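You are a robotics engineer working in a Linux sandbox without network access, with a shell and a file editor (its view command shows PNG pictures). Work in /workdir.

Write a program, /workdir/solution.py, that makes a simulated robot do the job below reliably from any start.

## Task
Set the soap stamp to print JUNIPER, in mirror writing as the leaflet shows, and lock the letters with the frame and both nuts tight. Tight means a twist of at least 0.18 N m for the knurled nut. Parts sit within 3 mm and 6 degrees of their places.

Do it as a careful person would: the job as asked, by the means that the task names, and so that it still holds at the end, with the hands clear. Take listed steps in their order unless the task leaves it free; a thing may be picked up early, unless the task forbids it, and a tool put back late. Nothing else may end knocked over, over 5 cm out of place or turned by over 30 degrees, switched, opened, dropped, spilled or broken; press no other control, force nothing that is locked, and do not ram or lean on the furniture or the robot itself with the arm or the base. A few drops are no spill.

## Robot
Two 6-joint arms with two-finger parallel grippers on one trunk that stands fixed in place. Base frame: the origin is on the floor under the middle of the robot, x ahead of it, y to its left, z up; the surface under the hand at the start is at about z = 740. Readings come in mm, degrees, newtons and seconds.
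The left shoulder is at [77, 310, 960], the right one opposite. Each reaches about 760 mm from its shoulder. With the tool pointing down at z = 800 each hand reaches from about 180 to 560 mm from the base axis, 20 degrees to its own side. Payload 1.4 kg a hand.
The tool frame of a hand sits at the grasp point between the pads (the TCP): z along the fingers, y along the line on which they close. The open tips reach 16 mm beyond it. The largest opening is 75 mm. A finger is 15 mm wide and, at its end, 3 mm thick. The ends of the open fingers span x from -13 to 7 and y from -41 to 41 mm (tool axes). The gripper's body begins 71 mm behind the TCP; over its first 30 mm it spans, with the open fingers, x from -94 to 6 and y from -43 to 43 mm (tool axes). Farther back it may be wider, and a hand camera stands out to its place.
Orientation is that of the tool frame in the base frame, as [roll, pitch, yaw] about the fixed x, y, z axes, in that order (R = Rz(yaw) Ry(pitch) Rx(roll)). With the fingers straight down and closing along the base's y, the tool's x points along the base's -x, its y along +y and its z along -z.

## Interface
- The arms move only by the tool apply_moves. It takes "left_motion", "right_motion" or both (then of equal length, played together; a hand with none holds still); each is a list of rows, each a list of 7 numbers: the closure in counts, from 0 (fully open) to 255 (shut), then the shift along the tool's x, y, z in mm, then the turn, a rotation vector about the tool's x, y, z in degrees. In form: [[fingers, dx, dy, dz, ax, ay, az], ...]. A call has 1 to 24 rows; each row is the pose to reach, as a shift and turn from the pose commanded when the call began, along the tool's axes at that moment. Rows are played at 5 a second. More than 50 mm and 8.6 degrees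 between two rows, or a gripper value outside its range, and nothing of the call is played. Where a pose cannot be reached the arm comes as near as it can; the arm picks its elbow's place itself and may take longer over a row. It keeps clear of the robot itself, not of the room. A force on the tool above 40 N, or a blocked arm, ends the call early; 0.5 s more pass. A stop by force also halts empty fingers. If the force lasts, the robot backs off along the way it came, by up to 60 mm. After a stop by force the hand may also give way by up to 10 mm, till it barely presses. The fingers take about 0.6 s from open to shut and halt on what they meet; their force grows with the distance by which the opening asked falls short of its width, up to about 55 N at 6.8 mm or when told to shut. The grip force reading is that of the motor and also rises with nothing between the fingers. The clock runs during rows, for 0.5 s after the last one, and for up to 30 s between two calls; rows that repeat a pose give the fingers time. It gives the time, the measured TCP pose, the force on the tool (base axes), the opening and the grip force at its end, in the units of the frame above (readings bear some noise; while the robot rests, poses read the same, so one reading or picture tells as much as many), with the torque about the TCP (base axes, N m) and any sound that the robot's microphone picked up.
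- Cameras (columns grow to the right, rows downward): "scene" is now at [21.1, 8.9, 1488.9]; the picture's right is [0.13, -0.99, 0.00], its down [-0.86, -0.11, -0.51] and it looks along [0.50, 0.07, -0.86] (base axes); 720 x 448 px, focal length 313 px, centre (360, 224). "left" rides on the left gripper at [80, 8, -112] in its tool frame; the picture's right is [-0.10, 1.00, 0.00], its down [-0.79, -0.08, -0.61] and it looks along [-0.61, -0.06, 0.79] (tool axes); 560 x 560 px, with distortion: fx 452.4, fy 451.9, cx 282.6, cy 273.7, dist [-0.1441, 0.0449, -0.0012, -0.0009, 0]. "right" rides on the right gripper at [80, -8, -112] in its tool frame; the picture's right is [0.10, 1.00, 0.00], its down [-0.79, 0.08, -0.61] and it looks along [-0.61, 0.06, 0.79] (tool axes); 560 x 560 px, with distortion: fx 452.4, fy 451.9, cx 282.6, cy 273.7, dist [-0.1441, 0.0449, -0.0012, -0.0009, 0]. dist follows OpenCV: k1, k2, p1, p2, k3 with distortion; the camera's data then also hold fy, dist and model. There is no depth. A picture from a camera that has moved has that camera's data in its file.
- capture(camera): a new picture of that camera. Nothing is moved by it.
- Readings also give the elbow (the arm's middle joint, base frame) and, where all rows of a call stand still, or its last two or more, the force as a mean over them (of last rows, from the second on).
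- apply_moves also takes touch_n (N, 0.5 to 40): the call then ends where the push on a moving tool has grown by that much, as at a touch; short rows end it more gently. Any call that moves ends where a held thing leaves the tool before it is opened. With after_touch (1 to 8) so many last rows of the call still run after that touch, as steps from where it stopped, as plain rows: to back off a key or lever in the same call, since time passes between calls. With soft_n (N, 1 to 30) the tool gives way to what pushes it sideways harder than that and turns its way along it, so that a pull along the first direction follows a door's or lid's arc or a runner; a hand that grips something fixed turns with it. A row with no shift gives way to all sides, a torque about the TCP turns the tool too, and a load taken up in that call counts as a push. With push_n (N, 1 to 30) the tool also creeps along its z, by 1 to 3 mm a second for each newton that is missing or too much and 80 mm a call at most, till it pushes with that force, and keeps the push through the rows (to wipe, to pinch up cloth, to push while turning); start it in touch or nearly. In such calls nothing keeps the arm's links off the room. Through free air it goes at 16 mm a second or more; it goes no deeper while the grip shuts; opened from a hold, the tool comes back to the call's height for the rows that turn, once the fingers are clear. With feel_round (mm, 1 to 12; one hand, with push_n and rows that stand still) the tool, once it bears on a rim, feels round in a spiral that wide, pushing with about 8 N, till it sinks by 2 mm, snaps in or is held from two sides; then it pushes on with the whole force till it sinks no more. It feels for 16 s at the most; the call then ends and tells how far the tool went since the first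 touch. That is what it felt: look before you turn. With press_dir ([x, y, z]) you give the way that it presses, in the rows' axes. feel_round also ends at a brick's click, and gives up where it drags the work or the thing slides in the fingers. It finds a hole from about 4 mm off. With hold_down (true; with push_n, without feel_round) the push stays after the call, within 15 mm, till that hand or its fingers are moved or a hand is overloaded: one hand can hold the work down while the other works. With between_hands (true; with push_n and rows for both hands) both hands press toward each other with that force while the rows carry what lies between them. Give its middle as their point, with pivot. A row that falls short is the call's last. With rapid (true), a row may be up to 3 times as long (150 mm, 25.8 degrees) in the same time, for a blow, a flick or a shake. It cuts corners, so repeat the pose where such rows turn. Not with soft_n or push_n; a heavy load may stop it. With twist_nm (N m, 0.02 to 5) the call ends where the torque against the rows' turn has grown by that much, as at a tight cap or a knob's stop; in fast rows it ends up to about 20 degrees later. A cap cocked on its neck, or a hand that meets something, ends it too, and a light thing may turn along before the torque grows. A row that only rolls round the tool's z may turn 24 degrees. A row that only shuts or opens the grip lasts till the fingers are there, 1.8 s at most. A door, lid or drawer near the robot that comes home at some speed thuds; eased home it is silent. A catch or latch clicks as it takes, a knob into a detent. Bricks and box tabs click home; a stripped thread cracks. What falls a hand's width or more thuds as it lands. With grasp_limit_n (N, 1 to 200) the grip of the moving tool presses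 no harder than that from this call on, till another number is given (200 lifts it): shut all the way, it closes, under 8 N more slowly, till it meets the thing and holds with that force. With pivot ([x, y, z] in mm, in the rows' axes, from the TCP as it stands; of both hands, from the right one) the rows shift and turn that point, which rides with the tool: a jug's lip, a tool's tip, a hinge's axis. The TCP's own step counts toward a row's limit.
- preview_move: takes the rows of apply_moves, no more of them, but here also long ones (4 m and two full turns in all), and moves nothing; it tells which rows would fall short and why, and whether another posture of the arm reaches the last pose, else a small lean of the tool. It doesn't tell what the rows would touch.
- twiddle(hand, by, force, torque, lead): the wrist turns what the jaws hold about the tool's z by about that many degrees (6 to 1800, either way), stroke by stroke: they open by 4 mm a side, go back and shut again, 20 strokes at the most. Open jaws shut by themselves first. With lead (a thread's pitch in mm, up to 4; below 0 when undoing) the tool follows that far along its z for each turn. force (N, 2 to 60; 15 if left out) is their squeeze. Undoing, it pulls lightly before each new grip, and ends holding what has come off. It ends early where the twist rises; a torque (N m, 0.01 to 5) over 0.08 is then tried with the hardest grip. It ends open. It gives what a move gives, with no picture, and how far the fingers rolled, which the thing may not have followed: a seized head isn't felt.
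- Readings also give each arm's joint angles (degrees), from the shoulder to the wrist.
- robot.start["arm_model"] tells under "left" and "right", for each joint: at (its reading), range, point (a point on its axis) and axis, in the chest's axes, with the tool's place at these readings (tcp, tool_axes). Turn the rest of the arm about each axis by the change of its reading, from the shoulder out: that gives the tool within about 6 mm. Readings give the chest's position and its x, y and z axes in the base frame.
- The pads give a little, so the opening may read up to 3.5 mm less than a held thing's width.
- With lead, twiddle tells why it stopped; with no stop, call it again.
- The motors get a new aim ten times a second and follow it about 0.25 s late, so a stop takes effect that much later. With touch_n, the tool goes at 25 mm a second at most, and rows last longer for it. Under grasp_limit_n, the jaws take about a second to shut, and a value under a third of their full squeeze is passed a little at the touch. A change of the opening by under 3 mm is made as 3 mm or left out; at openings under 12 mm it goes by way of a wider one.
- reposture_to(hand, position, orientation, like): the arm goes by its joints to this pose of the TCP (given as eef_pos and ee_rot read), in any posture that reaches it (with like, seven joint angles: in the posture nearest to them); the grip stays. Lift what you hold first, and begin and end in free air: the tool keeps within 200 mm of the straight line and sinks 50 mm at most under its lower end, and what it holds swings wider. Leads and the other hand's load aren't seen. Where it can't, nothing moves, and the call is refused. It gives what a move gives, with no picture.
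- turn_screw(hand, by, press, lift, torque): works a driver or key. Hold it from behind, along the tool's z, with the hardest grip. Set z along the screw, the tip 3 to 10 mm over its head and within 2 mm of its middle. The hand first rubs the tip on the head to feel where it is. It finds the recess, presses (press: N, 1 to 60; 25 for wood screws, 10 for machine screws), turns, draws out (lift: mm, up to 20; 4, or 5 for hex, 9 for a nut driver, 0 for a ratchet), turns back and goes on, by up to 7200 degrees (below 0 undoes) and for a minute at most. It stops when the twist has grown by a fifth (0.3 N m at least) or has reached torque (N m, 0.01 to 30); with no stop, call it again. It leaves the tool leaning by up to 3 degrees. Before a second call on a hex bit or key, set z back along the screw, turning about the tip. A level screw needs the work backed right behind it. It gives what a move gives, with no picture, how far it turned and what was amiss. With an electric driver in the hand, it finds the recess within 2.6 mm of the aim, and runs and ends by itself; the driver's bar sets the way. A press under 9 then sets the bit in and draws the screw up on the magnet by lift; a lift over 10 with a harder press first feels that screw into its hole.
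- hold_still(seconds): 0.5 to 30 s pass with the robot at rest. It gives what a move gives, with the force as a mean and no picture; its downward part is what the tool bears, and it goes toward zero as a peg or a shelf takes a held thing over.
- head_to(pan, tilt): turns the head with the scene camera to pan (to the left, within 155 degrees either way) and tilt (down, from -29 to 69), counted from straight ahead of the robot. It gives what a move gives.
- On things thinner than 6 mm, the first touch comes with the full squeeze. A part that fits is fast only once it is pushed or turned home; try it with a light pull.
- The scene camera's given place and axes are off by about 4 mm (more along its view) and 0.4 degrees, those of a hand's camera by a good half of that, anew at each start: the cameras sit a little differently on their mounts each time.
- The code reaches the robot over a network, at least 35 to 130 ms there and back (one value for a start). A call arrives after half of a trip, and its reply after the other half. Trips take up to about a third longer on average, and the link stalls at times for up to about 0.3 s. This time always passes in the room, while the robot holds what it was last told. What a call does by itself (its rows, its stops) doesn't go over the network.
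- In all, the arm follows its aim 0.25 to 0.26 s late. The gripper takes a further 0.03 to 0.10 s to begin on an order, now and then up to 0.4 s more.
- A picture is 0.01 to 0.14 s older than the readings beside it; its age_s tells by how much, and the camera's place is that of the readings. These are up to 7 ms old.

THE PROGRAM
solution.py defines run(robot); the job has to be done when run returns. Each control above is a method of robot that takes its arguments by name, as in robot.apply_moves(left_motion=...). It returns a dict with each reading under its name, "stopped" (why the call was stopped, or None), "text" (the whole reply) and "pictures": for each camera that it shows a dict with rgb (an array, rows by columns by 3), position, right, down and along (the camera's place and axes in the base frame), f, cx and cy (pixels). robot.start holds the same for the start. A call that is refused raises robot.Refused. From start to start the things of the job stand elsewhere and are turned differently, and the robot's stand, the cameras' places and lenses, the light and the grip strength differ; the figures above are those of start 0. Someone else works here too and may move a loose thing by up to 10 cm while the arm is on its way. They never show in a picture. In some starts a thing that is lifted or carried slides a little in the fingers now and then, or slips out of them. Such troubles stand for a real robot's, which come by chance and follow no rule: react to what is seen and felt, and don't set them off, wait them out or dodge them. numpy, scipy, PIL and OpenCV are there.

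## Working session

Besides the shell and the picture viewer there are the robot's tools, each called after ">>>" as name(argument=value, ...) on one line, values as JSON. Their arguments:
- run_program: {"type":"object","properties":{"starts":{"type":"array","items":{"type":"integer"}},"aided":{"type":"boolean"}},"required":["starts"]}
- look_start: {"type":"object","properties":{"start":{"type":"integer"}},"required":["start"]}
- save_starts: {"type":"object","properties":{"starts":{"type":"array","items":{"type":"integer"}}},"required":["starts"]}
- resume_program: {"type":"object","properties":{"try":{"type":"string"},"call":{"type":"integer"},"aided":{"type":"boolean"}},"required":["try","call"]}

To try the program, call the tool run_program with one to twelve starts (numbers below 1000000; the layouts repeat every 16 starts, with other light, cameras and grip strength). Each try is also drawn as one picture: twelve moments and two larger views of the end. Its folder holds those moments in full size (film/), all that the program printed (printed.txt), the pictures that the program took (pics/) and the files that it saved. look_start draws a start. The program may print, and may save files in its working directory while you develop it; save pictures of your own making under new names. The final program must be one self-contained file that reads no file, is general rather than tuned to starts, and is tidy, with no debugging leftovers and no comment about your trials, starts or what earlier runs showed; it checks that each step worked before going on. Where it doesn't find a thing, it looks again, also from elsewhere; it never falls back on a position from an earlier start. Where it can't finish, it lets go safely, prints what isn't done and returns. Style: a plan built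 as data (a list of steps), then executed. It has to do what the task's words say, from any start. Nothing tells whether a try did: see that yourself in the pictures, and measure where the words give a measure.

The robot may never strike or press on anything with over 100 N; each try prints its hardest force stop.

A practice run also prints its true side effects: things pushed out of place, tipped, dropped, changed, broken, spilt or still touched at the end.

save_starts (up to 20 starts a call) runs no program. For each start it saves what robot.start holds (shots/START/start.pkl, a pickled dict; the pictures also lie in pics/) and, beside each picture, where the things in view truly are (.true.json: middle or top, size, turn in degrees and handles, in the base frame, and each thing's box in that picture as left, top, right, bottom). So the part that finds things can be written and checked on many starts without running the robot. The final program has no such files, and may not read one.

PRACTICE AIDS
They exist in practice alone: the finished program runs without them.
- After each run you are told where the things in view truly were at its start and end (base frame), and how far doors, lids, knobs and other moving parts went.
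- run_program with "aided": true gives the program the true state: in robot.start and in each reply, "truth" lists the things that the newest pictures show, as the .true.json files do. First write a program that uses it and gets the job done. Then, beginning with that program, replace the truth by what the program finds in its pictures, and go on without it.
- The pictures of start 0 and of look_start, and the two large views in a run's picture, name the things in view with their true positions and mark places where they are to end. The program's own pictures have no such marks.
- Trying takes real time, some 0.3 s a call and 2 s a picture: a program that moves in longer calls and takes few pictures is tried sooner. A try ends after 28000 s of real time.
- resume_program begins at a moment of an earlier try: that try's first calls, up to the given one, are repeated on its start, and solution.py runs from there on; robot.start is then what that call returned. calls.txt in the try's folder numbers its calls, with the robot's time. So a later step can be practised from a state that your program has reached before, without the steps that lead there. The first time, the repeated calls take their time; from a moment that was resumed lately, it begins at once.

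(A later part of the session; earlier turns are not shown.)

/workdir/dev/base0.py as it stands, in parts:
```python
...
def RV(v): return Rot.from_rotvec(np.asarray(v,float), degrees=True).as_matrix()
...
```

>>> run_program(starts=[0], aided=true)

```text
start 0: the program ran to its end; ended at 36 s after 36 calls; force stops 0; side effects: none; picture: runs/002_start0/film.png
truly, at the start (base frame, mm): type holder middle [528.0, 40.0, 760.0], turned -90.0 degrees; letter j type block middle [332.0, 214.0, 752.0], turned -81.0 degrees; letter u type block middle [369.0, -83.0, 760.0], turned -90.0 degrees; letter n type block middle [439.0, 259.0, 751.0], turned -166.0 degrees; letter i type block middle [478.0, -78.0, 752.0], turned 166.0 degrees; letter p type block middle [409.0, 239.0, 757.0], turned -159.0 degrees; letter e type block middle [403.0, -149.0, 760.0], turned 57.0 degrees; letter r type block middle [374.0, 167.0, 760.0], turned 8.0 degrees; locking frame middle [436.0, 40.0, 759.0], turned -90.0 degrees; knurled nut middle [457.0, 155.0, 758.0], turned -56.0 degrees; knurled nut middle [334.0, 76.0, 750.0], turned 89.0 degrees; gift tray middle [515.0, -320.0, 754.0], turned -90.0 degrees; letter l type block middle [369.0, -1.0, 760.0], turned -90.0 degrees; face cloth middle [461.0, 390.0, 760.0], its own corners [[548.0, 425.0, 772.0], [472.0, 350.0, 742.0], [536.0, 347.0, 747.0], [345.0, 487.0, 750.0]], 28% lying open; type board middle [405.0, 40.0, 747.0], turned -90.0 degrees; letter a type block middle [369.0, 122.0, 760.0], turned -90.0 degrees
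truly, at the end (base frame, mm): type holder middle [528.0, 40.0, 760.0], turned -90.0 degrees; letter j type block middle [332.0, 214.0, 752.0], turned -81.0 degrees; letter u type block middle [369.0, -83.0, 760.0], turned -90.0 degrees; letter n type block middle [439.0, 259.0, 751.0], turned -166.0 degrees; letter i type block middle [478.0, -78.0, 752.0], turned 166.0 degrees; letter p type block middle [409.0, 239.0, 757.0], turned -159.0 degrees; letter e type block middle [403.0, -149.0, 760.0], turned 57.0 degrees; letter r type block middle [374.0, 167.0, 760.0], turned 8.0 degrees; locking frame middle [436.0, 40.0, 759.0], turned -90.0 degrees; knurled nut middle [457.0, 155.0, 758.0], turned -56.0 degrees; knurled nut middle [334.0, 76.0, 750.0], turned 89.0 degrees; letter l type block middle [369.0, -1.0, 760.0], turned -90.0 degrees; type board middle [405.0, 40.0, 747.0], turned -90.0 degrees; letter a type block middle [369.0, 122.0, 760.0], turned -90.0 degrees; face cloth middle [461.0, 390.0, 760.0], its own corners [[548.0, 425.0, 772.0], [472.0, 350.0, 742.0], [536.0, 347.0, 747.0], [345.0, 487.0, 750.0]], 28% lying open; leaflet middle [679.0, 46.0, 873.0], turned -90.0 degrees
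ight_eef_pos: [439.8, -21.8, 923.6]
right_ee_rot: [179.7, 20.1, -179.9]
right_wrist_force: [3.6, 1.8, 1.6]
right_moment: [-0.03, 0.14, 0.05]
right_width: 75.1
right_gripper_force: 0.1
right_joint angles: [37.3, 38.5, 0.0, 65.4, 59.7, 101.8, 35.4]
right_elbow: [207.2, -188.0, 1167.0]
right joints allow a turn about the tool's z of: [80.0, -160.0]
chest position: [0.0, -0.1, 960.0]
chest axes: [[1.0, 0.0001, 0.0], [-0.0001, 1.0, 0.0], [0.0, 0.0, 1.0]]
head pan, tilt: [7.5, 59.6]
1.5211379528045654
taken
['stopped', 'text', 'taken', 'truth', 'pictures']
right t 3.5 to [520. -70. 840.] err [-3.9 -1.4  4.9] [-0.5  0.1 -0.4] F [-8.0, -4.2, 0.1] w 75.1 None []
right t 5.0 to [520.  60. 930.] err [  1.5 -55.2 -34.2] [0.9 1.8 0.7] F [-1.3, -1.0, 0.8] w 75.1 None []
right t 5.8 to [520. 120. 850.] err [  -1.3 -113.8   33.4] [ 0.2 -2.2 -9. ] F [2.2, 0.4, 0.5] w 75.1 None []
right t 7.5 to [500.  40. 830.] err [ -12.4 -107.8   29.8] [ 0.2 -2.9 -8.3] F [-8.1, -3.1, -1.9] w 75.1 None []
right t 8.8 to [528.  40. 815.] err [ -37.9 -112.6   44.2] [  2.2  -2.2 -85.7] F [1.6, 1.0, 0.1] w 75.1 None []
right t 9.7 to [436.  40. 810.] err [  56.7 -104.3   55.3] [  4.2  -2.9 -85. ] F [-3.4, -1.8, 1.0] w 75.1 None []
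right t 11.4 to [369. -83. 800.] err [-15.6  67.3  27.6] [ -0.2  -1.2 -84.7] F [5.3, 3.3, -1.0] w 75.1 None []
right t 13.5 to [369. -83. 800.] err [-12.5  72.6  30.9] [  0.8  -1.6 -84.4] F [1.7, 2.4, -1.0] w 75.1 None []
right t 15.7 to [369. -83. 800.] err [-10.8  70.8  31.6] [  0.9  -1.7 -76.9] F [1.8, 2.0, -0.5] w 75.1 None []
right t 17.4 to [369. -83. 800.] err [-10.7  70.7  31.7] [  1.   -1.7 -76.9] F [3.4, 1.6, -0.4] w 37.0 None []
right t 19.1 to [369. -83. 800.] err [-10.7  70.6  31.7] [  1.   -1.7 -76.9] F [3.4, 1.9, -1.0] w 0.0 None []
right t 20.4 to [ 330. -250.  900.] err [ 20.1 234.6 -63. ] [  1.   -1.6 -76.6] F [2.9, 1.4, 0.0] w 75.1 None []
left t 22.8 to [430. 250. 810.] err [-4.2  2.   5.2] [-0.2  0.3 -0.2] F [-7.2, 1.6, 0.8] w 75.1 None []
left t 26.1 to [430. 250. 810.] err [-1.6  1.8 -4.6] [0.2 1.  0.6] F [4.5, 0.6, -0.9] w 75.1 None []
left t 29.4 to [450. 155. 800.] err [1.  1.5 3.9] [-0.3 -0.7 -0.1] F [-7.6, 2.0, 0.6] w 75.1 None []
left t 31.3 to [330.  76. 790.] err [35.1 23.9  0. ] [ 2.7 11.1  8.8] F [2.5, -2.4, -0.7] w 75.1 None []
left t 33.2 to [330.  76. 900.] err [55.1 18.7  5.2] [2.7 9.  8.6] F [-7.0, 2.9, -2.2] w 75.1 None []
left t 35.8 to [300. 400. 960.] err [19.1  6.2 20.6] [ 2.2 10.6  8.7] F [-1.4, -0.7, -2.6] w 75.1 None []
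```

```bash
cd /workdir; ls runs/* runs/002_start0/pics; head -30 runs/002_start0/printed.txt | cut -c1-400; head -20 runs/002_start0/calls.txt | cut -c1-300
```

```text
runs/002_start0:
calls.txt
film
film.png
log.pkl
pics
printed.txt
solution.py

runs/002_start0/pics:
000_left.json
000_left.png
000_right.json
000_right.png
000_scene.json
000_scene.png
002_right.json
002_right.png
004_right.json
004_right.png
006_right.json
006_right.png
009_right.json
009_right.png
011_right.json
011_right.png
013_right.json
013_right.png
015_right.json
015_right.png
018_right.json
018_right.png
020_right.json
020_right.png
022_right.json
022_right.png
025_right.json
025_right.png
027_right.json
027_right.png
031_left.json
031_left.png
033_left.json
033_left.png
036_left.json
036_left.png
038_left.json
038_left.png
042_scene.json
042_scene.png
/workdir/runs/002_start0 ['Refused', 'start']
right t 2.0 to [440. -20. 920.] err [-0.2 -1.8  3.6] [ 0.3 -0.1  0.2] F [3.6, 1.8, 1.6] w 75.1 None []
1.3788855075836182
time_s: 2.0
left_eef_pos: [268.8, 454.3, 960.2]
left_ee_rot: [179.9, -0.4, -179.8]
left_wrist_force: [-0.4, 0.5, 0.2]
left_moment: [0.03, 0.01, 0.01]
left_width: 75.1
left_gripper_force: 0.1
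left_joint angles: [-31.3, 5.7, 0.0, 103.2, 71.4, 90.3, -31.1]
left_elbow: [100.1, 323.9, 1222.9]
right_eef_pos: [439.8, -21.8, 923.6]
right_ee_rot: [179.7, 20.1, -179.9]
right_wrist_force: [3.6, 1.8, 1.6]
right_moment: [-0.03, 0.14, 0.05]
right_width: 75.1
right_gripper_force: 0.1
right_joint angles: [37.3, 38.5, 0.0, 65.4, 59.7, 101.8, 35.4]
right_elbow: [207.2, -188.0, 1167.0]
right joints allow a turn about the tool's z of: [80.0, -160.0]
chest position: [0.0, -0.1, 960.0]
chest axes: [[1.0, 0.0001, 0.0], [-0.0001, 1.0, 0.0], [0.0, 0.0, 1.0]]
head pan, tilt: [7.5, 59.6]
1.5211379528045654
taken
['stopped', 'text', 'taken', 'truth', 'pictures']
right t 3.5 to [520. -70. 840.] err [-3.9 -1.4  4.9] [-0.5  0.1 -0.4] F [-8.0, -4.2, 0.1] w 75.1 None []
right t 5.0 to [520.  60. 930.] err [  1.5 -55.2 -34.2] [0.9 1.8 0.7] F [-1.3, -1.0, 0.8] w 75.1 None []
right t 5.8 to [520. 120. 850.] err [  -1.3 -113.8   33.4] [ 0.2 -2.2 -9. ] F [2.2, 0.4, 0.5] w 75.1 None []
1 2.0 s apply_moves
2 2.1 s capture
3 3.5 s apply_moves
4 3.6 s capture
5 5.0 s apply_moves
6 5.0 s capture
7 5.8 s apply_moves
8 5.9 s capture
9 7.5 s apply_moves
10 7.6 s capture
11 8.8 s apply_moves
12 8.9 s capture
13 9.7 s apply_moves
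14 9.8 s capture
15 11.4 s apply_moves
16 11.4 s capture
17 13.5 s apply_moves
18 13.7 s capture
19 15.7 s apply_moves
20 15.8 s capture
```

```bash
cd /workdir; cat > dev/mont.py <<'EOF'
import sys,cv2,numpy as np
def mont(ims,out,cols=3,rot=True,scale=1):
    ims=[cv2.imread(i) if isinstance(i,str) else i for i in ims]
    ims=[(i[::-1,::-1] if rot else i) for i in ims]
    h=max(i.shape[0] for i in ims); w=max(i.shape[1] for i in ims)
    ims=[np.pad(i,((0,h-i.shape[0]),(0,w-i.shape[1]),(0,0))) for i in ims]
    while len(ims)%cols: ims.append(ims[0]*0)
    m=np.vstack([np.hstack(ims[k:k+cols]) for k in range(0,len(ims),cols)])
    if scale!=1: m=cv2.resize(m,None,fx=scale,fy=scale,interpolation=cv2.INTER_CUBIC if scale>1 else cv2.INTER_AREA)
    cv2.imwrite(out,m)
if __name__=='__main__':
    mont(sys.argv[3:],'tmp/m.png',int(sys.argv[1]),True,float(sys.argv[2]))
EOF
python3 dev/mont.py 3 1 $(ls runs/002_start0/pics/*_right.png | sed -n '1,4p') $(ls runs/002_start0/pics/*_left.png | tail -4)
```

```text
(no output)
```

View /workdir/tmp/m.png

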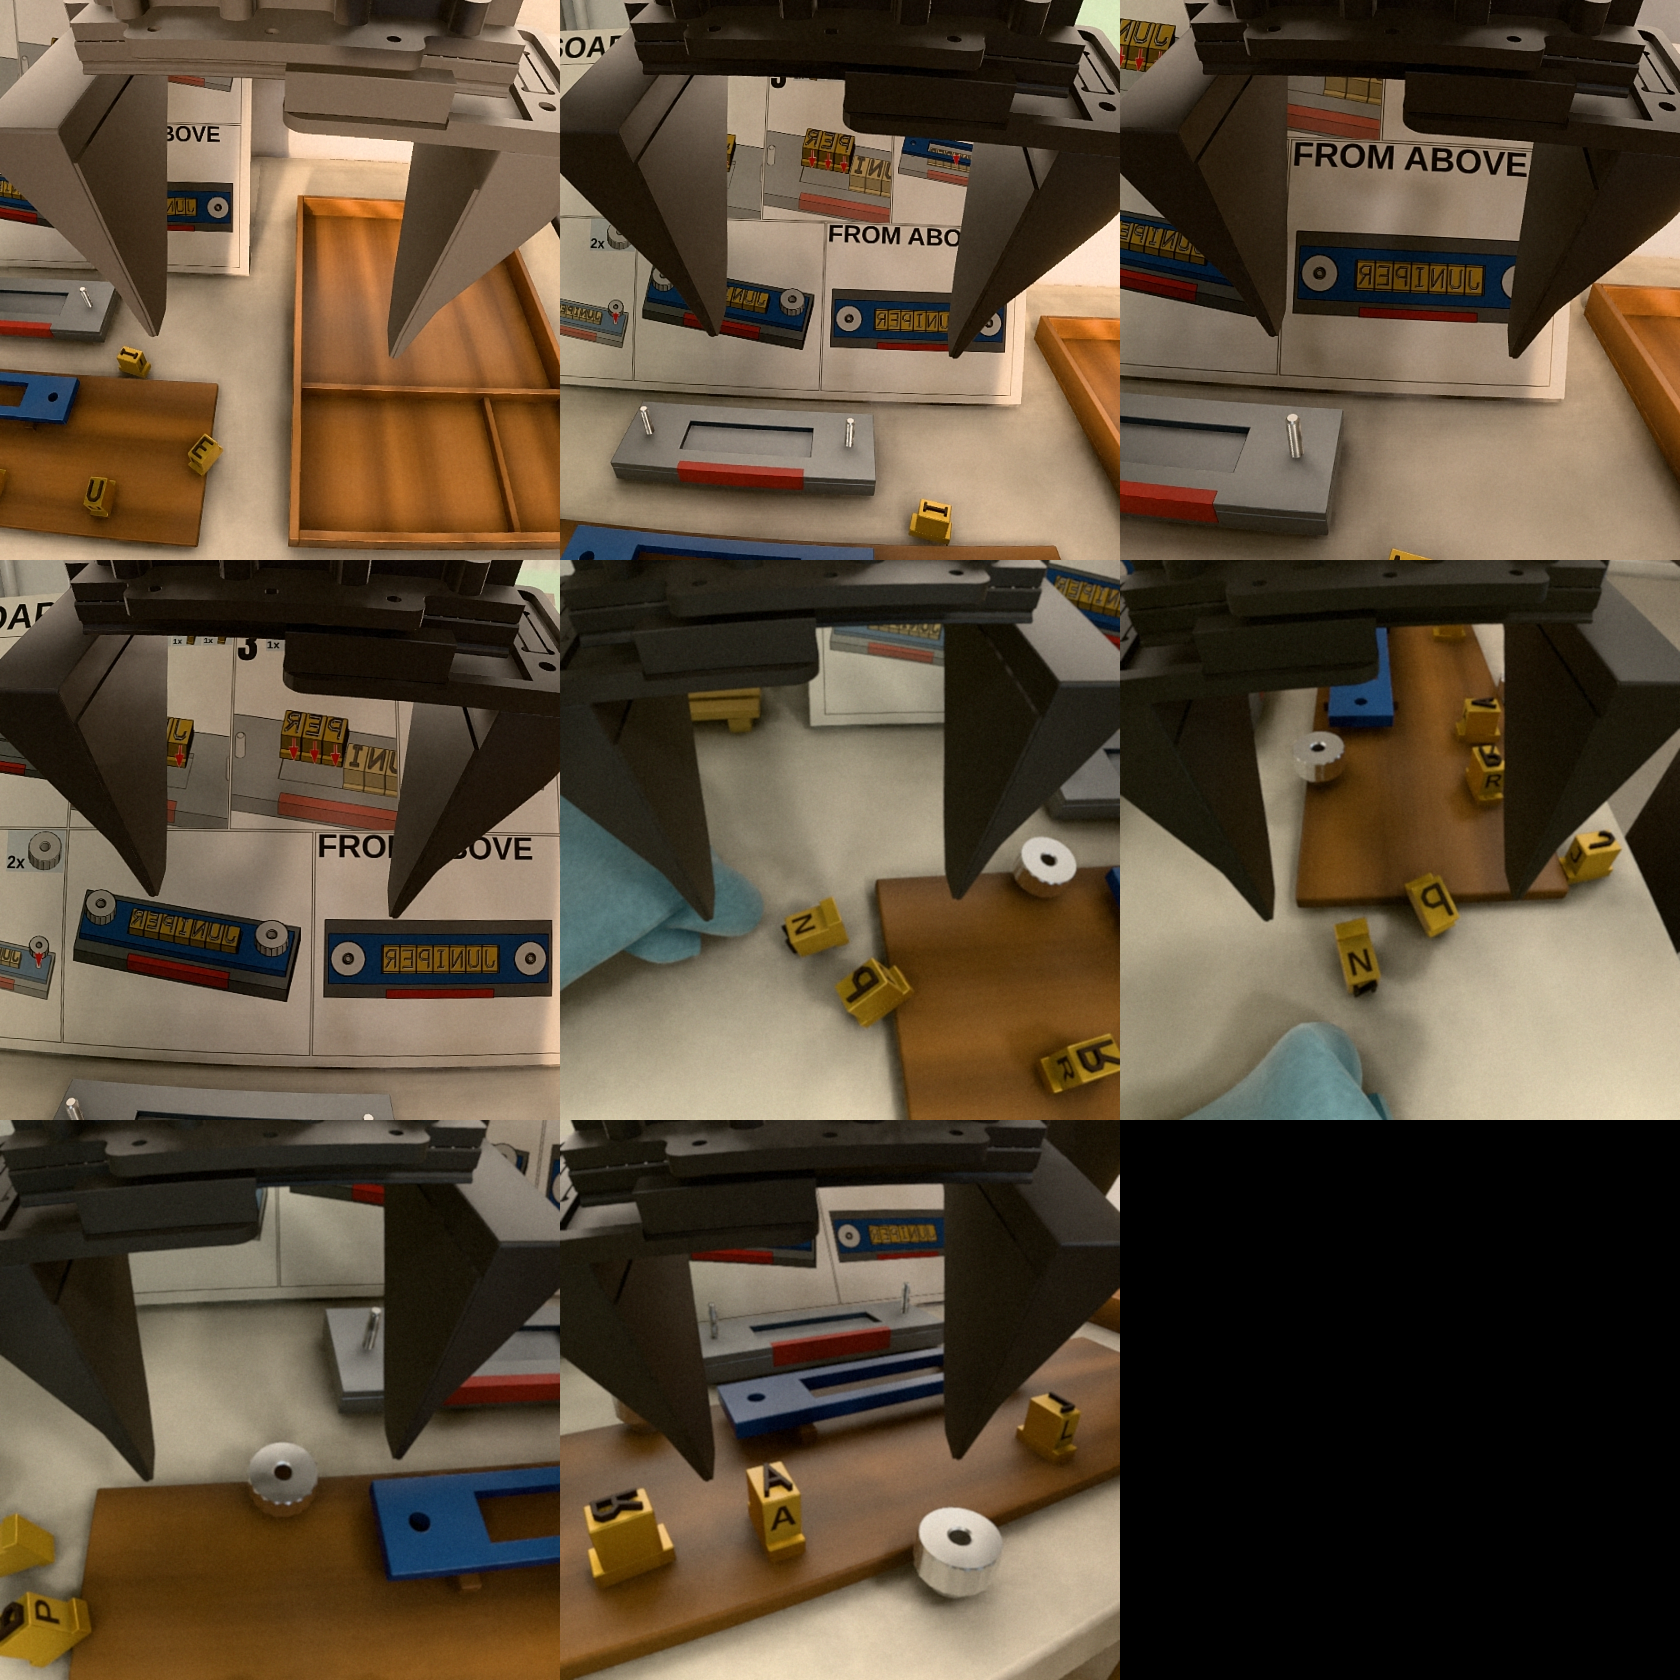

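```bash
cd /workdir; python3 -c "
import torch" ; pip list 2>/dev/null | head -40; which gcc cc g++; cat > tmp/a.py <<'EOF'
import pickle,sys
sys.path.insert(0,'dev')
from base0 import *
np.set_printoptions(suppress=True,precision=2,linewidth=150)
# zero-pose geometry for each start
for i in [0,1,2,9]:
  d=pickle.load(open(f'shots/{i}/start.pkl','rb'))
  for h in ['left','right']:
    m=d['arm_model'][h]
    idx=[0,1,3,4,5,6]
    q0=np.array([0,0,90,90,90,0.])
    R=np.eye(3);p=np.zeros(3);P=[];A=[]
    for k,j in enumerate(idx):
        a=np.array(m['axis'][j]);c=np.array(m['point'][j])
        P.append(R@c+p);A.append(R@a)
        Rj=RV(a/np.linalg.norm(a)*(q0[k]-m['at'][j]))
        p=p+R@(c-Rj@c);R=R@Rj
    print(i,h,np.array(P).round(1).tolist(),(R@m['tcp']+p).round(2))
    if i==0: print(np.array(A).round(3).tolist(),(R@np.array(m['tool_axes']).T).round(4).tolist())
EOF
python3 tmp/a.py
```

```text
0 left [[60.0, 300.0, -40.9], [80.0, 300.0, 0.0], [80.0, 300.0, 264.0], [325.0, 299.9, 324.0], [364.5, 300.0, 250.0], [325.0, 300.0, 214.7]] [280.99 299.97  83.67]
[[0.0, 0.0, -1.0], [0.0, 1.0, 0.0], [0.0, 1.0, -0.0], [0.0, 1.0, 0.0], [1.0, -0.0, -0.0], [-0.0, 0.0, 1.0]] [[-1.0, 0.0, 0.0], [0.0, 1.0, -0.0], [-0.0, -0.0, -1.0]]
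0 right [[60.0, -300.0, -40.9], [80.0, -299.9, 0.0], [80.0, -300.0, 264.0], [325.0, -300.0, 324.0], [364.5, -300.0, 249.9], [325.0, -300.0, 214.7]] [ 280.99 -300.01   83.68]
[[0.0, 0.0, 1.0], [-0.0, 1.0, 0.0], [-0.0, 1.0, 0.0], [-0.0, 1.0, 0.0], [-1.0, 0.0, 0.0], [-0.0, -0.0, -1.0]] [[-1.0, 0.0001, -0.0001], [0.0001, 1.0, -0.0001], [0.0001, -0.0001, -1.0]]
1 left [[60.0, 300.0, -40.9], [80.0, 300.0, 0.0], [80.0, 300.0, 264.0], [325.0, 300.0, 324.0], [364.5, 300.0, 250.0], [325.0, 300.0, 214.7]] [281.   299.99  83.67]
1 right [[60.0, -300.0, -40.9], [79.9, -300.0, -0.0], [80.0, -300.0, 264.0], [325.0, -299.9, 324.0], [364.5, -300.0, 250.0], [324.9, -300.0, 214.7]] [ 280.99 -299.97   83.71]
2 left [[60.0, 300.0, -40.9], [80.0, 300.0, 0.0], [80.0, 299.9, 264.0], [325.0, 300.0, 324.1], [364.5, 299.9, 250.0], [325.0, 300.0, 214.8]] [280.95 300.01  83.68]
2 right [[60.0, -300.0, -40.9], [80.0, -300.0, 0.0], [80.0, -300.0, 264.0], [325.0, -299.9, 324.0], [364.5, -300.0, 250.0], [325.0, -300.0, 214.7]] [ 281.01 -300.     83.72]
9 left [[60.0, 300.0, -40.9], [79.9, 300.0, 0.0], [80.0, 300.0, 264.0], [325.0, 300.0, 324.0], [364.5, 300.0, 250.0], [325.0, 300.0, 214.7]] [281.02 299.97  83.74]
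9 right [[60.0, -300.0, -40.9], [80.0, -300.0, 0.0], [80.0, -300.0, 264.0], [325.0, -300.0, 324.0], [364.5, -300.0, 250.0], [325.0, -300.0, 214.7]] [ 281.04 -300.03   83.74]Traceback (most recent call last):
  File "<string>", line 2, in <module>
    import torch
ModuleNotFoundError: No module named 'torch'
which: no gcc in (/usr/local/sbin:/usr/local/bin:/usr/sbin:/usr/bin:/sbin:/bin)
which: no cc in (/usr/local/sbin:/usr/local/bin:/usr/sbin:/usr/bin:/sbin:/bin)
which: no g++ in (/usr/local/sbin:/usr/local/bin:/usr/sbin:/usr/bin:/sbin:/bin)
```

>>> save_starts(starts=[16,17,25,41,1003,5012])

```text
shots/16: start.pkl, pics/000_scene.true.json, pics/000_right.true.json, pics/000_left.true.json
shots/17: start.pkl, pics/000_scene.true.json, pics/000_right.true.json, pics/000_left.true.json
shots/25: start.pkl, pics/000_scene.true.json, pics/000_right.true.json, pics/000_left.true.json
shots/41: start.pkl, pics/000_scene.true.json, pics/000_right.true.json, pics/000_left.true.json
shots/1003: start.pkl, pics/000_scene.true.json, pics/000_right.true.json, pics/000_left.true.json
shots/5012: start.pkl, pics/000_scene.true.json, pics/000_right.true.json, pics/000_left.true.json
```

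```bash
cd /workdir; python3 -c "
import json,pickle
for i in [16,17,25,41,1003,5012]:
    T={}
    for c in ['scene','left','right']:
        for t in json.load(open(f'shots/{i}/pics/000_{c}.true.json'))['things']:
            T[(t['name'],tuple(t.get('centre',[])))]=t
    d=pickle.load(open(f'shots/{i}/start.pkl','rb'))
    print('--',i,i%16,d['left_eef_pos'],d['right_eef_pos'],d['pictures']['scene']['position'],d['pictures']['scene']['f'],d['pictures']['left']['f'],d['pictures']['left']['dist'],d['pictures']['left']['cx'])
    s=''
    for k in sorted(T):
        t=T[k]
        n=t['name']
        if 'yaw' in t:
            n=n.replace('letter ','').replace(' type block','').replace('knurled ','').replace('locking ','').replace('type ','')
            s+=f\"{n}:{int(t['centre'][0])},{int(t['centre'][1])},{int(t['centre'][2])} y{int(t['yaw'])}\"+(f\" T{t['tilt']}\" if t['tilt'] else '')+' | '
    print(s)
L=pickle.load(open('runs/002_start0/log.pkl','rb'))
seen=set()
for l in L:
    for t in l['rep']['truth']:
        if t['name'] not in seen and 'letter' not in t['name']: print(t); seen.add(t['name'])
"
```

```text
-- 16 0 [269.5, 454.2, 1009.2] [255.7, -468.8, 1007.0] [  24.4  -16.3 1493.9] 339.6 452.4 [-0.1441  0.0449 -0.0012 -0.0009  0.    ] 282.6
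gift tray:515,-320,754 y-90 | guest soap:606,455,752 y-87 | nut:334,76,750 y89 | nut:457,155,758 y-56 | a:369,122,760 y-90 | e:403,-149,760 y57 | i:478,-78,752 y166 | j:332,214,752 y-81 | n:438,260,751 y-166 T101 | p:409,240,757 y-159 T29 | r:374,167,760 y8 | u:369,-83,760 y-90 | frame:436,40,759 y-90 | new lavender soap bar:323,-764,770 y-1 | holder:528,40,760 y-90 | 
-- 17 1 [304.3, 144.4, 982.6] [351.2, -180.8, 962.2] [  21.1   16.4 1490.5] 280.3 452.4 [-0.1441  0.0449 -0.0012 -0.0009  0.    ] 282.6
gift tray:565,-320,754 y-90 | nut:434,69,758 y94 | nut:498,240,751 y-173 T61 | a:419,122,760 y-90 | e:419,-42,760 y-90 | i:443,-86,760 y-156 | j:530,73,752 y-178 | l:419,-1,760 y-90 | n:367,221,746 y166 T90 | p:528,193,756 y97 T24 | r:376,85,746 y171 T90 | u:480,-137,760 y94 | frame:486,40,759 y-90 | board:455,40,747 y-90 | holder:581,45,760 y-90 | 
-- 25 9 [258.7, 468.0, 959.3] [312.3, -116.2, 962.5] [  21.5   17.9 1491.1] 363.2 452.4 [-0.1441  0.0449 -0.0012 -0.0009  0.    ] 282.6
gift tray:615,-320,754 y-90 | nut:407,-85,750 y-68 T180 | nut:485,80,758 y-19 | a:469,122,760 y-90 | e:563,218,760 y41 | i:452,-132,760 y-173 | j:432,100,752 y-94 | l:469,-1,760 y-90 | n:514,274,752 y-3 | p:469,204,760 y-90 | r:424,23,746 y170 T90 | u:579,-88,756 y-63 T20 | frame:536,40,759 y-90 | board:505,40,747 y-90 | holder:635,62,760 y-88 | 
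-- 41 9 [257.9, 466.6, 990.0] [313.7, -112.6, 962.3] [  25.4    8.3 1493.5] 363.7 452.4 [-0.1441  0.0449 -0.0012 -0.0009  0.    ] 282.6
gift tray:615,-320,754 y-90 | nut:407,-85,750 y-68 T180 | nut:485,80,758 y-19 | a:469,122,760 y-90 | e:563,218,760 y41 | i:452,-132,760 y-173 | j:432,100,752 y-94 | l:469,-1,760 y-90 | n:514,274,752 y-3 | p:469,204,760 y-90 | r:424,23,746 y170 T90 | u:579,-88,756 y-63 T20 | frame:536,40,759 y-90 | board:505,40,747 y-90 | holder:635,62,760 y-88 | 
-- 1003 11 [287.8, 270.3, 989.3] [270.6, 11.1, 963.8] [  12.9   29.6 1487.1] 332.6 452.4 [-0.1441  0.0449 -0.0012 -0.0009  0.    ] 282.6
gift tray:465,-170,754 y-90 | nut:383,50,758 y90 | nut:426,381,750 y91 | a:319,272,760 y-90 | e:284,245,752 y176 | i:319,26,760 y-90 | j:307,342,760 y-33 | l:319,149,760 y-90 | n:281,298,752 y60 | p:280,206,752 y-67 | r:365,314,760 y-167 | u:282,132,752 y179 | frame:386,190,759 y-90 | board:355,190,747 y-90 | holder:476,212,760 y-89 | 
-- 5012 4 [328.2, 210.4, 963.2] [284.1, -430.9, 960.1] [  20.4   11.  1488.5] 351.8 452.4 [-0.1441  0.0449 -0.0012 -0.0009  0.    ] 282.6
date sign:445,-690,770 y-90 | nut:334,22,750 y9 | nut:428,-14,758 y75 | a:369,222,760 y-90 | e:454,30,760 y119 | i:489,-18,746 y-164 T90 | j:334,172,752 y2 | l:369,99,760 y-90 | n:384,343,752 y150 | p:373,269,760 y-178 | r:422,265,760 y63 | u:388,-65,746 y-10 T90 | frame:436,140,759 y-90 | new lavender soap bar:323,-664,770 y-1 | board:405,140,747 y-90 | holder:530,213,760 y-96 | 
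{'name': 'type holder', 'centre': [528.0, 40.0, 760.0], 'size': [170.0, 56.0, 41.0], 'yaw': -90.0, 'tilt': 0, 'foot_top_z': [740.0, 781.0]}
{'name': 'locking frame', 'centre': [436.0, 40.0, 759.0], 'size': [164.0, 36.0, 8.0], 'yaw': -90.0, 'tilt': 0, 'foot_top_z': [755.0, 763.0]}
{'name': 'knurled nut', 'centre': [457.0, 155.0, 758.0], 'size': [26.0, 26.0, 20.0], 'yaw': -56.0, 'tilt': 0, 'foot_top_z': [748.0, 768.0]}
{'name': 'type board', 'centre': [405.0, 40.0, 747.0], 'size': [380.0, 120.0, 15.0], 'yaw': -90.0, 'tilt': 0, 'foot_top_z': [740.0, 755.0]}
{'name': 'leaflet', 'centre': [679.0, 46.0, 873.0], 'size': [420.0, 193.0, 265.0], 'yaw': -90.0, 'tilt': 0, 'foot_top_z': [740.0, 1005.0]}
{'name': 'face cloth', 'centre': [461.0, 390.0, 760.0], 'corners': [[345.0, 487.0, 750.0], [445.0, 286.0, 747.0], [536.0, 347.0, 747.0], [529.0, 465.0, 749.0]], 'top_z': 786.0, 'own_corners': [[548.0, 425.0, 772.0], [472.0, 350.0, 742.0], [536.0, 347.0, 747.0], [345.0, 487.0, 750.0]], 'lies_open': 0.28}
{'name': 'gift tray', 'centre': [515.0, -320.0, 754.0], 'size': [222.0, 332.0, 28.0], 'yaw': -90.0, 'tilt': 0, 'foot_top_z': [740.0, 768.0]}
{'name': 'slatted soap dish', 'centre': [612.0, 343.0, 749.0], 'size': [112.0, 56.0, 18.0], 'yaw': -90.0, 'tilt': 0, 'foot_top_z': [740.0, 758.0]}
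```

```bash
cd /workdir; cat > dev/base1.py <<'EOF'
import numpy as np, pickle, time, os, math
from scipy.spatial.transform import Rotation as Rot
np.set_printoptions(suppress=True,precision=2,linewidth=170)
def E(rpy): return Rot.from_euler('xyz', rpy, degrees=True).as_matrix()
def RV(v): return Rot.from_rotvec(np.asarray(v,float), degrees=True).as_matrix()
def rv(R): return Rot.from_matrix(R).as_rotvec(degrees=True)
def Rx(a):
    c,s=math.cos(math.radians(a)),math.sin(math.radians(a)); return np.array([[1,0,0],[0,c,-s],[0,s,c]])
def Ry(a):
    c,s=math.cos(math.radians(a)),math.sin(math.radians(a)); return np.array([[c,0,s],[0,1,0],[-s,0,c]])
def Rz(a):
    c,s=math.cos(math.radians(a)),math.sin(math.radians(a)); return np.array([[c,-s,0],[s,c,0],[0,0,1]])
DOWN=np.diag([-1.,1,-1])
def ori(yaw=0,pitch=0,roll=0):
    return Rz(yaw)@Ry(-pitch)@Rx(roll)@DOWN
SG={'left':1,'right':-1}
LO=np.array([-148,-88,2,-88,2,-118.]);HI=np.array([173,118,175,88,178,118.])
def fk(h,q):
    s=SG[h]; R=Rz(-s*q[0]); p=np.array([60,300*s,960.])+R@[20,0,0]
    R=R@Ry(q[1]); p=p+R@[0,0,264]
    R=R@Ry(q[2]-90); p=p+R@[245,0,60]
    R=R@Ry(q[3]-90); p=p+R@[0,0,-74]
    R=R@Rx(s*(q[4]-90))@Rz(s*q[5])@DOWN
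    return p+R@[44,0,166.3],R
L2=math.hypot(245,60);A2=math.degrees(math.atan2(60,245))
def ik(h,p,R):
    s=SG[h]; W=np.asarray(p)-R@[44,0,166.3]-[60,300*s,960]
    t=math.degrees(math.atan2(W[1],W[0])); M=Rz(-t)@R@DOWN
    a=math.degrees(math.asin(-M[1,2])); ph=math.degrees(math.atan2(M[0,2],M[2,2])); b=math.degrees(math.atan2(M[1,0],M[1,1]))
    x=math.hypot(W[0],W[1])-20+74*math.sin(math.radians(ph)); z=W[2]+74*math.cos(math.radians(ph))
    c=(x*x+z*z-264**2-L2**2)/(2*264*L2)
    if abs(c)>1: return None
    e=math.acos(c)
    q2=math.degrees(math.atan2(x,z)-math.atan2(L2*math.sin(e),264+L2*math.cos(e)))
    q3=math.degrees(e)+A2
    return np.array([-s*t,q2,q3,ph+180-q2-q3,90+s*a,s*b])
class B:
    def __init__(s,robot):
        s.r=robot; s.last=robot.start; s.log=[]
        s.cmd={h:(np.array(s.last[h+'_eef_pos']),E(s.last[h+'_ee_rot'])) for h in('left','right')}
        s.g={'left':0,'right':0}
    def q(s,h): return ik(h,s.last[h+'_eef_pos'],E(s.last[h+'_ee_rot']))
    def qc(s,h): return ik(h,*s.cmd[h])
    def rows(s,h,poses,tag='',**kw):
        for k in range(0,len(poses),24):
            p0,R0=s.cmd[h]
            ch=poses[k:k+24]
            rows=[[float(x) for x in [s.g[h],*(R0.T@(p-p0)),*rv(R0.T@R)]] for p,R in ch]
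            s.last=s.r.apply_moves(**{h+'_motion':rows},**kw)
            s.cmd[h]=ch[-1]
            s.log.append(dict(tag=tag,h=h,rep={k:v for k,v in s.last.items() if k!='pictures'},cmd=dict(s.cmd)))
            if s.last['stopped']: print('STOP',s.last['stopped']); break
    def goq(s,h,q,g=None,hold=0,**kw):
        if g is not None: s.g[h]=g
        q0=s.qc(h); n=1
        while True:
            P=[fk(h,q0+(q-q0)*k/n) for k in range(n+1)]
            if all(np.linalg.norm(a[0]-b[0])<40 and np.linalg.norm(rv(a[1].T@b[1]))<8 for a,b in zip(P,P[1:])): break
            n+=1
        s.rows(h,P[1:]+[P[-1]]*hold,**kw)
    def go(s,h,p,R,**kw):
        q=ik(h,p,R)
        if q is None or (q<LO+1).any() or (q>HI-1).any():
            print('unreachable',h,p,q); return False
        s.goq(h,q,**kw)
        print(h,p,'q',q,'dq',s.q(h)-q,'F',s.last[h+'_wrist_force'])
        return True
    def snap(s,c,tag=''):
        L=s.r.capture(camera=c)
        s.log.append(dict(tag=tag,cam=c,rep={k:v for k,v in s.last.items() if k!='pictures'},truth=L.get('truth'),pic=dict(L['pictures'][c]),cmd=dict(s.cmd)))
        return L
    def save(s):
        pickle.dump(s.log,open('log.pkl','wb'))
EOF
cat > tmp/a.py <<'EOF'
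import sys; sys.path.insert(0,'dev')
from base1 import *
for i in [0,1,2,9]:
  d=pickle.load(open(f'shots/{i}/start.pkl','rb'))
  for h in ['left','right']:
    print(ik(h,d[h+'_eef_pos'],E(d[h+'_ee_rot']))-np.delete(d['arm_model'][h]['at'],2))
print(ik('right',[521.5,4.8,895.8],RV([.9,1.8,.7])@ori(0,25)))
for x,y in [(528,4),(528,76),(581,10),(581,82),(635,26),(430,-47),(417,81)]:
    for t in [0,15,30,45,60]: print(x,y,t,ik('left',[x,y,780],ori(90,-t)),ik('left',[x,y,780],ori(-90,t)))
EOF
python3 tmp/a.py; cat dev/base1.py > solution.py; cat >> solution.py <<'EOF'
def run(robot):
    b=B(robot); t0=time.time()
    h='left'
    b.go('right',[300,-330,960],ori(0,0))
    b.go(h,[480,100,850],ori(90,-25))
    q=b.qc(h)
    for amp in [0.15]:
        for sg in [1]*14+[-1]*28+[1]*14:
            q=q+sg*amp*np.array([.5,.5,.5,1,1,1]); b.goq(h,q,tag='step')
    for k in range(3): 
        b.last=robot.hold_still(seconds=3); b.log.append(dict(tag='hold',h=h,rep=dict(b.last),cmd=dict(b.cmd)))
    # dither
    rng=np.random.default_rng(0)
    for k in range(6):
        q=q+rng.normal(size=6)*1.5
        b.goq(h,q,tag='jump')
        b.rows(h,[fk(h,q+a*np.array([.6,.6,.6,1,1,1])) for a in [1.5,1.5,-1.3,-1.3,1.1,1.1,-.95,-.95,.8,.8,-.65,-.65,.5,.5,-.35,-.35,.2,.2,0]],tag='dither')
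    print(robot.preview_move(left_motion=[[0,0,200,0,0,0,0],[0,0,-200,0,0,0,0]])['text'])
    print(time.time()-t0,t0,time.time())
    b.save()
EOF
```

```text
[ 0.04 -0.    0.01  0.    0.04  0.02]
[-0.04  0.02 -0.01  0.03 -0.05 -0.01]
[-0.02  0.    0.01  0.03  0.01 -0.01]
[ 0.05 -0.05  0.01 -0.    0.    0.03]
[ 0.04 -0.01  0.04 -0.04 -0.02 -0.01]
[ 0.02 -0.02 -0.01 -0.03  0.01 -0.03]
[ 0.06  0.01  0.   -0.01 -0.    0.03]
[-0.01 -0.06  0.06 -0.06 -0.02 -0.04]
[ 34.66  68.58  16.91  74.49 102.01  32.04]
528 4 0 [ 28.3   79.51  21.46  79.02  90.   118.3 ] None
528 4 15 [ 24.21  66.02  52.56  55.15  76.35 114.96] None
528 4 30 [ 20.47  63.12  65.19  40.27  62.07 113.32] [ 28.2   67.19  46.83  50.72  63.85 -58.23]
528 4 45 [ 17.47  64.25  72.5   26.54  47.59 113.99] [ 24.12  60.62  64.62  32.54  49.81 -57.66]
528 4 60 [ 15.52  68.1   76.91  10.12  33.44 119.05] [ 20.39  58.88  76.39  13.62  35.73 -53.37]
528 76 0 [ 21.04  63.35  53.72  62.92  90.   111.04] None
528 76 15 [ 16.48  59.42  65.55  50.68  75.63 107.03] [ 25.52  66.08  47.15  60.18  76.49 -63.7 ]
528 76 30 [ 12.38  59.48  72.32  41.14  60.77 104.23] [ 20.93  58.94  62.77  46.64  62.16 -66.18]
528 76 45 [  9.14  62.5   75.62  32.86  45.72 102.82] [ 16.38  56.17  72.7   35.38  47.28 -67.43]
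528 76 60 [  7.06  67.55  76.58  23.85  30.74 103.92] [ 12.29  56.54  79.55  23.67  32.2  -66.45]
581 10 0 None None
581 10 15 None None
581 10 30 [ 17.95  84.31  22.02  63.58  61.6  110.51] None
581 10 45 [ 15.17  79.13  41.16  45.05  46.96 110.98] [ 21.34  82.66  20.07  57.27  48.8  -61.08]
581 10 60 [ 13.39  80.69  48.67  28.79  32.59 115.45] [ 17.87  72.28  48.49  31.24  34.49 -57.18]
581 82 0 None None
581 82 15 [ 14.26  80.61  23.16  72.46  75.47 104.75] None
581 82 30 [ 10.52  75.22  40.37  58.39  60.55 102.1 ] None
581 82 45 [  7.58  76.73  45.7   50.06  45.5  100.65] [ 14.17  71.9   41.31  53.03  46.72 -70.35]
581 82 60 [  5.7   81.07  46.8   42.38  30.49 101.28] [ 10.44  69.93  52.02  40.63  31.6  -69.77]
635 26 0 None None
635 26 15 None None
635 26 30 None None
635 26 45 None None
635 26 60 None None
430 -47 0 [ 39.31  56.69  66.68  56.62  90.   129.31] None
430 -47 15 [ 35.25  50.35  83.4   37.46  77.8  126.19] [ 43.12  60.53  58.17  50.91  79.11 -45.89]
430 -47 30 [ 31.39  48.68  94.86  19.72  64.73 125.16] [ 39.22  51.07  78.63  30.24  67.21 -46.7 ]
430 -47 45 [ 28.19  51.04 102.49   1.18  51.45 127.16] [ 35.15  46.59  93.27  10.21  54.68 -45.12]
430 -47 60 [ 26.06  57.22 106.81 -21.29  38.93 134.37] [ 31.3   46.66 104.26 -12.9   42.27 -39.43]
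417 81 0 [ 26.11  39.89  98.21  41.9   90.   116.11] [ 36.38  48.71  81.9   49.39  90.   -53.62]
417 81 15 [ 20.5   38.16 106.35  30.13  75.97 111.16] [ 31.46  41.25  94.38  36.41  77.25 -57.65]
417 81 30 [ 15.31  40.01 111.61  19.71  61.17 107.54] [ 25.98  36.94 104.24  24.63  63.29 -60.64]
417 81 45 [ 11.14  44.97 114.19   9.9   46.07 105.56] [ 20.37  35.94 111.79  13.08  48.48 -62.3 ]
417 81 60 [  8.44  52.21 114.67  -1.15  31.06 106.53] [ 15.2   38.32 117.34  -0.08  33.31 -61.48]
```

>>> run_program(starts=[0,5,7])

```text
start 0: the program ran to its end; ended at 91 s after 74 calls; force stops 0; side effects: none; picture: runs/004_start0/film.png
truly, at the start (base frame, mm): type holder middle [528.0, 40.0, 760.0], turned -90.0 degrees; letter j type block middle [332.0, 214.0, 752.0], turned -81.0 degrees; letter u type block middle [369.0, -83.0, 760.0], turned -90.0 degrees; letter n type block middle [439.0, 259.0, 751.0], turned -166.0 degrees; letter i type block middle [478.0, -78.0, 752.0], turned 166.0 degrees; letter p type block middle [409.0, 239.0, 757.0], turned -159.0 degrees; letter e type block middle [403.0, -149.0, 760.0], turned 57.0 degrees; letter r type block middle [374.0, 167.0, 760.0], turned 8.0 degrees; locking frame middle [436.0, 40.0, 759.0], turned -90.0 degrees; knurled nut middle [457.0, 155.0, 758.0], turned -56.0 degrees; knurled nut middle [334.0, 76.0, 750.0], turned 89.0 degrees; gift tray middle [515.0, -320.0, 754.0], turned -90.0 degrees; letter l type block middle [369.0, -1.0, 760.0], turned -90.0 degrees; face cloth middle [461.0, 390.0, 760.0], its own corners [[548.0, 425.0, 772.0], [472.0, 350.0, 742.0], [536.0, 347.0, 747.0], [345.0, 487.0, 750.0]], 28% lying open; type board middle [405.0, 40.0, 747.0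], turned -90.0 degrees; letter a type block middle [369.0, 122.0, 760.0], turned -90.0 degrees
truly, at the end (base frame, mm): type holder middle [528.0, 40.0, 760.0], turned -90.0 degrees; letter j type block middle [332.0, 214.0, 752.0], turned -81.0 degrees; letter u type block middle [369.0, -83.0, 760.0], turned -90.0 degrees; letter n type block middle [439.0, 259.0, 751.0], turned -166.0 degrees; letter i type block middle [478.0, -78.0, 752.0], turned 166.0 degrees; letter p type block middle [409.0, 239.0, 757.0], turned -159.0 degrees; letter e type block middle [403.0, -149.0, 760.0], turned 57.0 degrees; letter r type block middle [374.0, 167.0, 760.0], turned 8.0 degrees; locking frame middle [436.0, 40.0, 759.0], turned -90.0 degrees; knurled nut middle [457.0, 155.0, 758.0], turned -56.0 degrees; knurled nut middle [334.0, 76.0, 750.0], turned 89.0 degrees; type board middle [405.0, 40.0, 747.0], turned -90.0 degrees; letter a type block middle [369.0, 122.0, 760.0], turned -90.0 degrees; leaflet middle [679.0, 46.0, 873.0], turned -90.0 degrees; letter l type block middle [369.0, -1.0, 760.0], turned -90.0 degrees; slatted soap dish middle [612.0, 343.0, 749.0], turned -90.0 degrees
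right [300, -330, 960] q [ -6.03   3.13 105.93  70.94  90.    -6.03] dq [ 0.39  0.78 -0.57  0.69  0.09  0.29] F [5.2, 0.6, 1.5]
left [480, 100, 850] q [ 12.07  40.81  87.31  46.31  65.59 103.28] dq [-0.13 -1.03  0.87  0.45  0.55 -0.42] F [-4.9, 1.2, 0.0]
left hand would fall short: row 2 (row 2: the arm can't take that pose from this posture; short by 105.0 mm and 0.0 degrees; no clear posture reaches the last pose from here)
83.49263429641724 1798103316.9968755 1798103400.4895115

start 5: the program ran to its end; ended at 94 s after 74 calls; force stops 0; side effects: none; picture: runs/004_start5/film.png
truly, at the start (base frame, mm): type holder middle [417.0, 81.0, 760.0], turned 90.0 degrees; letter j type block middle [297.0, -32.0, 760.0], turned 170.0 degrees; letter u type block middle [324.0, -92.0, 760.0], turned 60.0 degrees; letter n type block middle [233.0, 107.0, 752.0], turned 160.0 degrees; letter i type block middle [317.0, -177.0, 746.0], turned 64.0 degrees; letter p type block middle [252.0, 226.0, 760.0], turned 14.0 degrees; letter e type block middle [264.0, -167.0, 746.0], turned -85.0 degrees; letter r type block middle [275.0, 45.0, 760.0], turned 21.0 degrees; locking frame middle [336.0, 40.0, 759.0], turned -90.0 degrees; knurled nut middle [313.0, 191.0, 758.0], turned 148.0 degrees; knurled nut middle [376.0, -164.0, 750.0], turned -151.0 degrees; letter a type block middle [269.0, 122.0, 760.0], turned -90.0 degrees; letter l type block middle [269.0, -1.0, 760.0], turned -90.0 degrees; type board middle [305.0, 40.0, 747.0], turned -90.0 degrees; gift tray middle [415.0, -320.0, 754.0], turned -90.0 degrees; leaflet middle [580.0, 38.0, 873.0], turned -89.0 degrees
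truly, at the end (base frame, mm): type holder middle [417.0, 81.0, 760.0], turned 90.0 degrees; letter j type block middle [297.0, -32.0, 760.0], turned 170.0 degrees; letter u type block middle [324.0, -92.0, 760.0], turned 60.0 degrees; letter n type block middle [233.0, 107.0, 752.0], turned 160.0 degrees; letter i type block middle [317.0, -177.0, 746.0], turned 64.0 degrees; letter p type block middle [252.0, 226.0, 760.0], turned 14.0 degrees; letter e type block middle [264.0, -167.0, 746.0], turned -85.0 degrees; letter r type block middle [275.0, 45.0, 760.0], turned 21.0 degrees; locking frame middle [336.0, 40.0, 759.0], turned -90.0 degrees; knurled nut middle [313.0, 191.0, 758.0], turned 148.0 degrees; knurled nut middle [376.0, -164.0, 750.0], turned -151.0 degrees; leaflet middle [584.0, 38.0, 873.0], turned -90.0 degrees; type board middle [305.0, 40.0, 747.0], turned -90.0 degrees; gift tray middle [415.0, -320.0, 754.0], turned -90.0 degrees; letter a type block middle [269.0, 122.0, 760.0], turned -90.0 degrees; letter l type block middle [269.0, -1.0, 760.0], turned -90.0 degrees
right [300, -330, 960] q [ -6.03   3.13 105.93  70.94  90.    -6.03] dq [-0.08  0.65 -0.88  0.85 -0.14  0.22] F [3.3, 0.0, 1.9]
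left [480, 100, 850] q [ 12.07  40.81  87.31  46.31  65.59 103.28] dq [ 0.16 -0.42  0.13  0.67  0.23 -0.55] F [-5.0, -0.1, -0.5]
left hand would fall short: row 2 (row 2: the arm can't take that pose from this posture; short by 105.0 mm and 0.0 degrees; no clear posture reaches the last pose from here)
88.1893298625946 1798103315.8046393 1798103403.9939713

start 7: the program ran to its end; ended at 94 s after 74 calls; force stops 0; side effects: none; picture: runs/004_start7/film.png
truly, at the start (base frame, mm): type holder middle [526.0, -41.0, 760.0], turned -91.0 degrees; letter j type block middle [488.0, 105.0, 746.0], turned 156.0 degrees; letter u type block middle [480.0, -199.0, 756.0], turned -103.0 degrees; letter n type block middle [412.0, 170.0, 760.0], turned -12.0 degrees; letter i type block middle [334.0, -5.0, 752.0], turned -12.0 degrees; letter p type block middle [355.0, 195.0, 746.0], turned 105.0 degrees; letter e type block middle [391.0, -6.0, 760.0], turned -25.0 degrees; letter r type block middle [417.0, -167.0, 760.0], turned -34.0 degrees; locking frame middle [436.0, -10.0, 759.0], turned -90.0 degrees; knurled nut middle [394.0, 125.0, 758.0], turned -123.0 degrees; knurled nut middle [412.0, -215.0, 750.0], turned 168.0 degrees; face cloth middle [461.0, 340.0, 760.0], its own corners [[548.0, 375.0, 772.0], [472.0, 300.0, 742.0], [536.0, 297.0, 747.0], [345.0, 437.0, 750.0]], 28% lying open; letter l type block middle [369.0, -51.0, 760.0], turned -90.0 degrees; type board middle [405.0, -10.0, 747.0], turned -90.0 degrees; letter a type block middle [369.0, 72.0, 760.0], turned -90.0 degrees; guest soap middle [606.0, 405.0, 752.0], turned -87.0 degrees
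truly, at the end (base frame, mm): type holder middle [526.0, -41.0, 760.0], turned -91.0 degrees; letter j type block middle [488.0, 105.0, 746.0], turned 156.0 degrees; letter u type block middle [480.0, -199.0, 756.0], turned -103.0 degrees; letter n type block middle [412.0, 170.0, 760.0], turned -12.0 degrees; letter i type block middle [334.0, -5.0, 752.0], turned -12.0 degrees; letter p type block middle [355.0, 195.0, 746.0], turned 105.0 degrees; letter e type block middle [391.0, -6.0, 760.0], turned -25.0 degrees; letter r type block middle [417.0, -167.0, 760.0], turned -34.0 degrees; locking frame middle [436.0, -10.0, 759.0], turned -90.0 degrees; knurled nut middle [394.0, 125.0, 758.0], turned -123.0 degrees; knurled nut middle [412.0, -215.0, 750.0], turned 168.0 degrees; letter a type block middle [369.0, 72.0, 760.0], turned -90.0 degrees; type board middle [405.0, -10.0, 747.0], turned -90.0 degrees; leaflet middle [670.0, -22.0, 873.0], turned -90.0 degrees; letter l type block middle [369.0, -51.0, 760.0], turned -90.0 degrees; slatted soap dish middle [612.0, 293.0, 749.0], turned -90.0 degrees
right [300, -330, 960] q [ -6.03   3.13 105.93  70.94  90.    -6.03] dq [-0.01  0.44 -0.5   0.78 -0.13  0.49] F [4.2, 0.2, 1.1]
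left [480, 100, 850] q [ 12.07  40.81  87.31  46.31  65.59 103.28] dq [-0.38 -0.95  1.15 -0.    0.37 -0.52] F [-6.6, 2.3, 0.0]
left hand would fall short: row 2 (row 2: the arm can't take that pose from this posture; short by 105.0 mm and 0.0 degrees; no clear posture reaches the last pose from here)
85.64835619926453 1798103316.2577066 1798103401.906064
```

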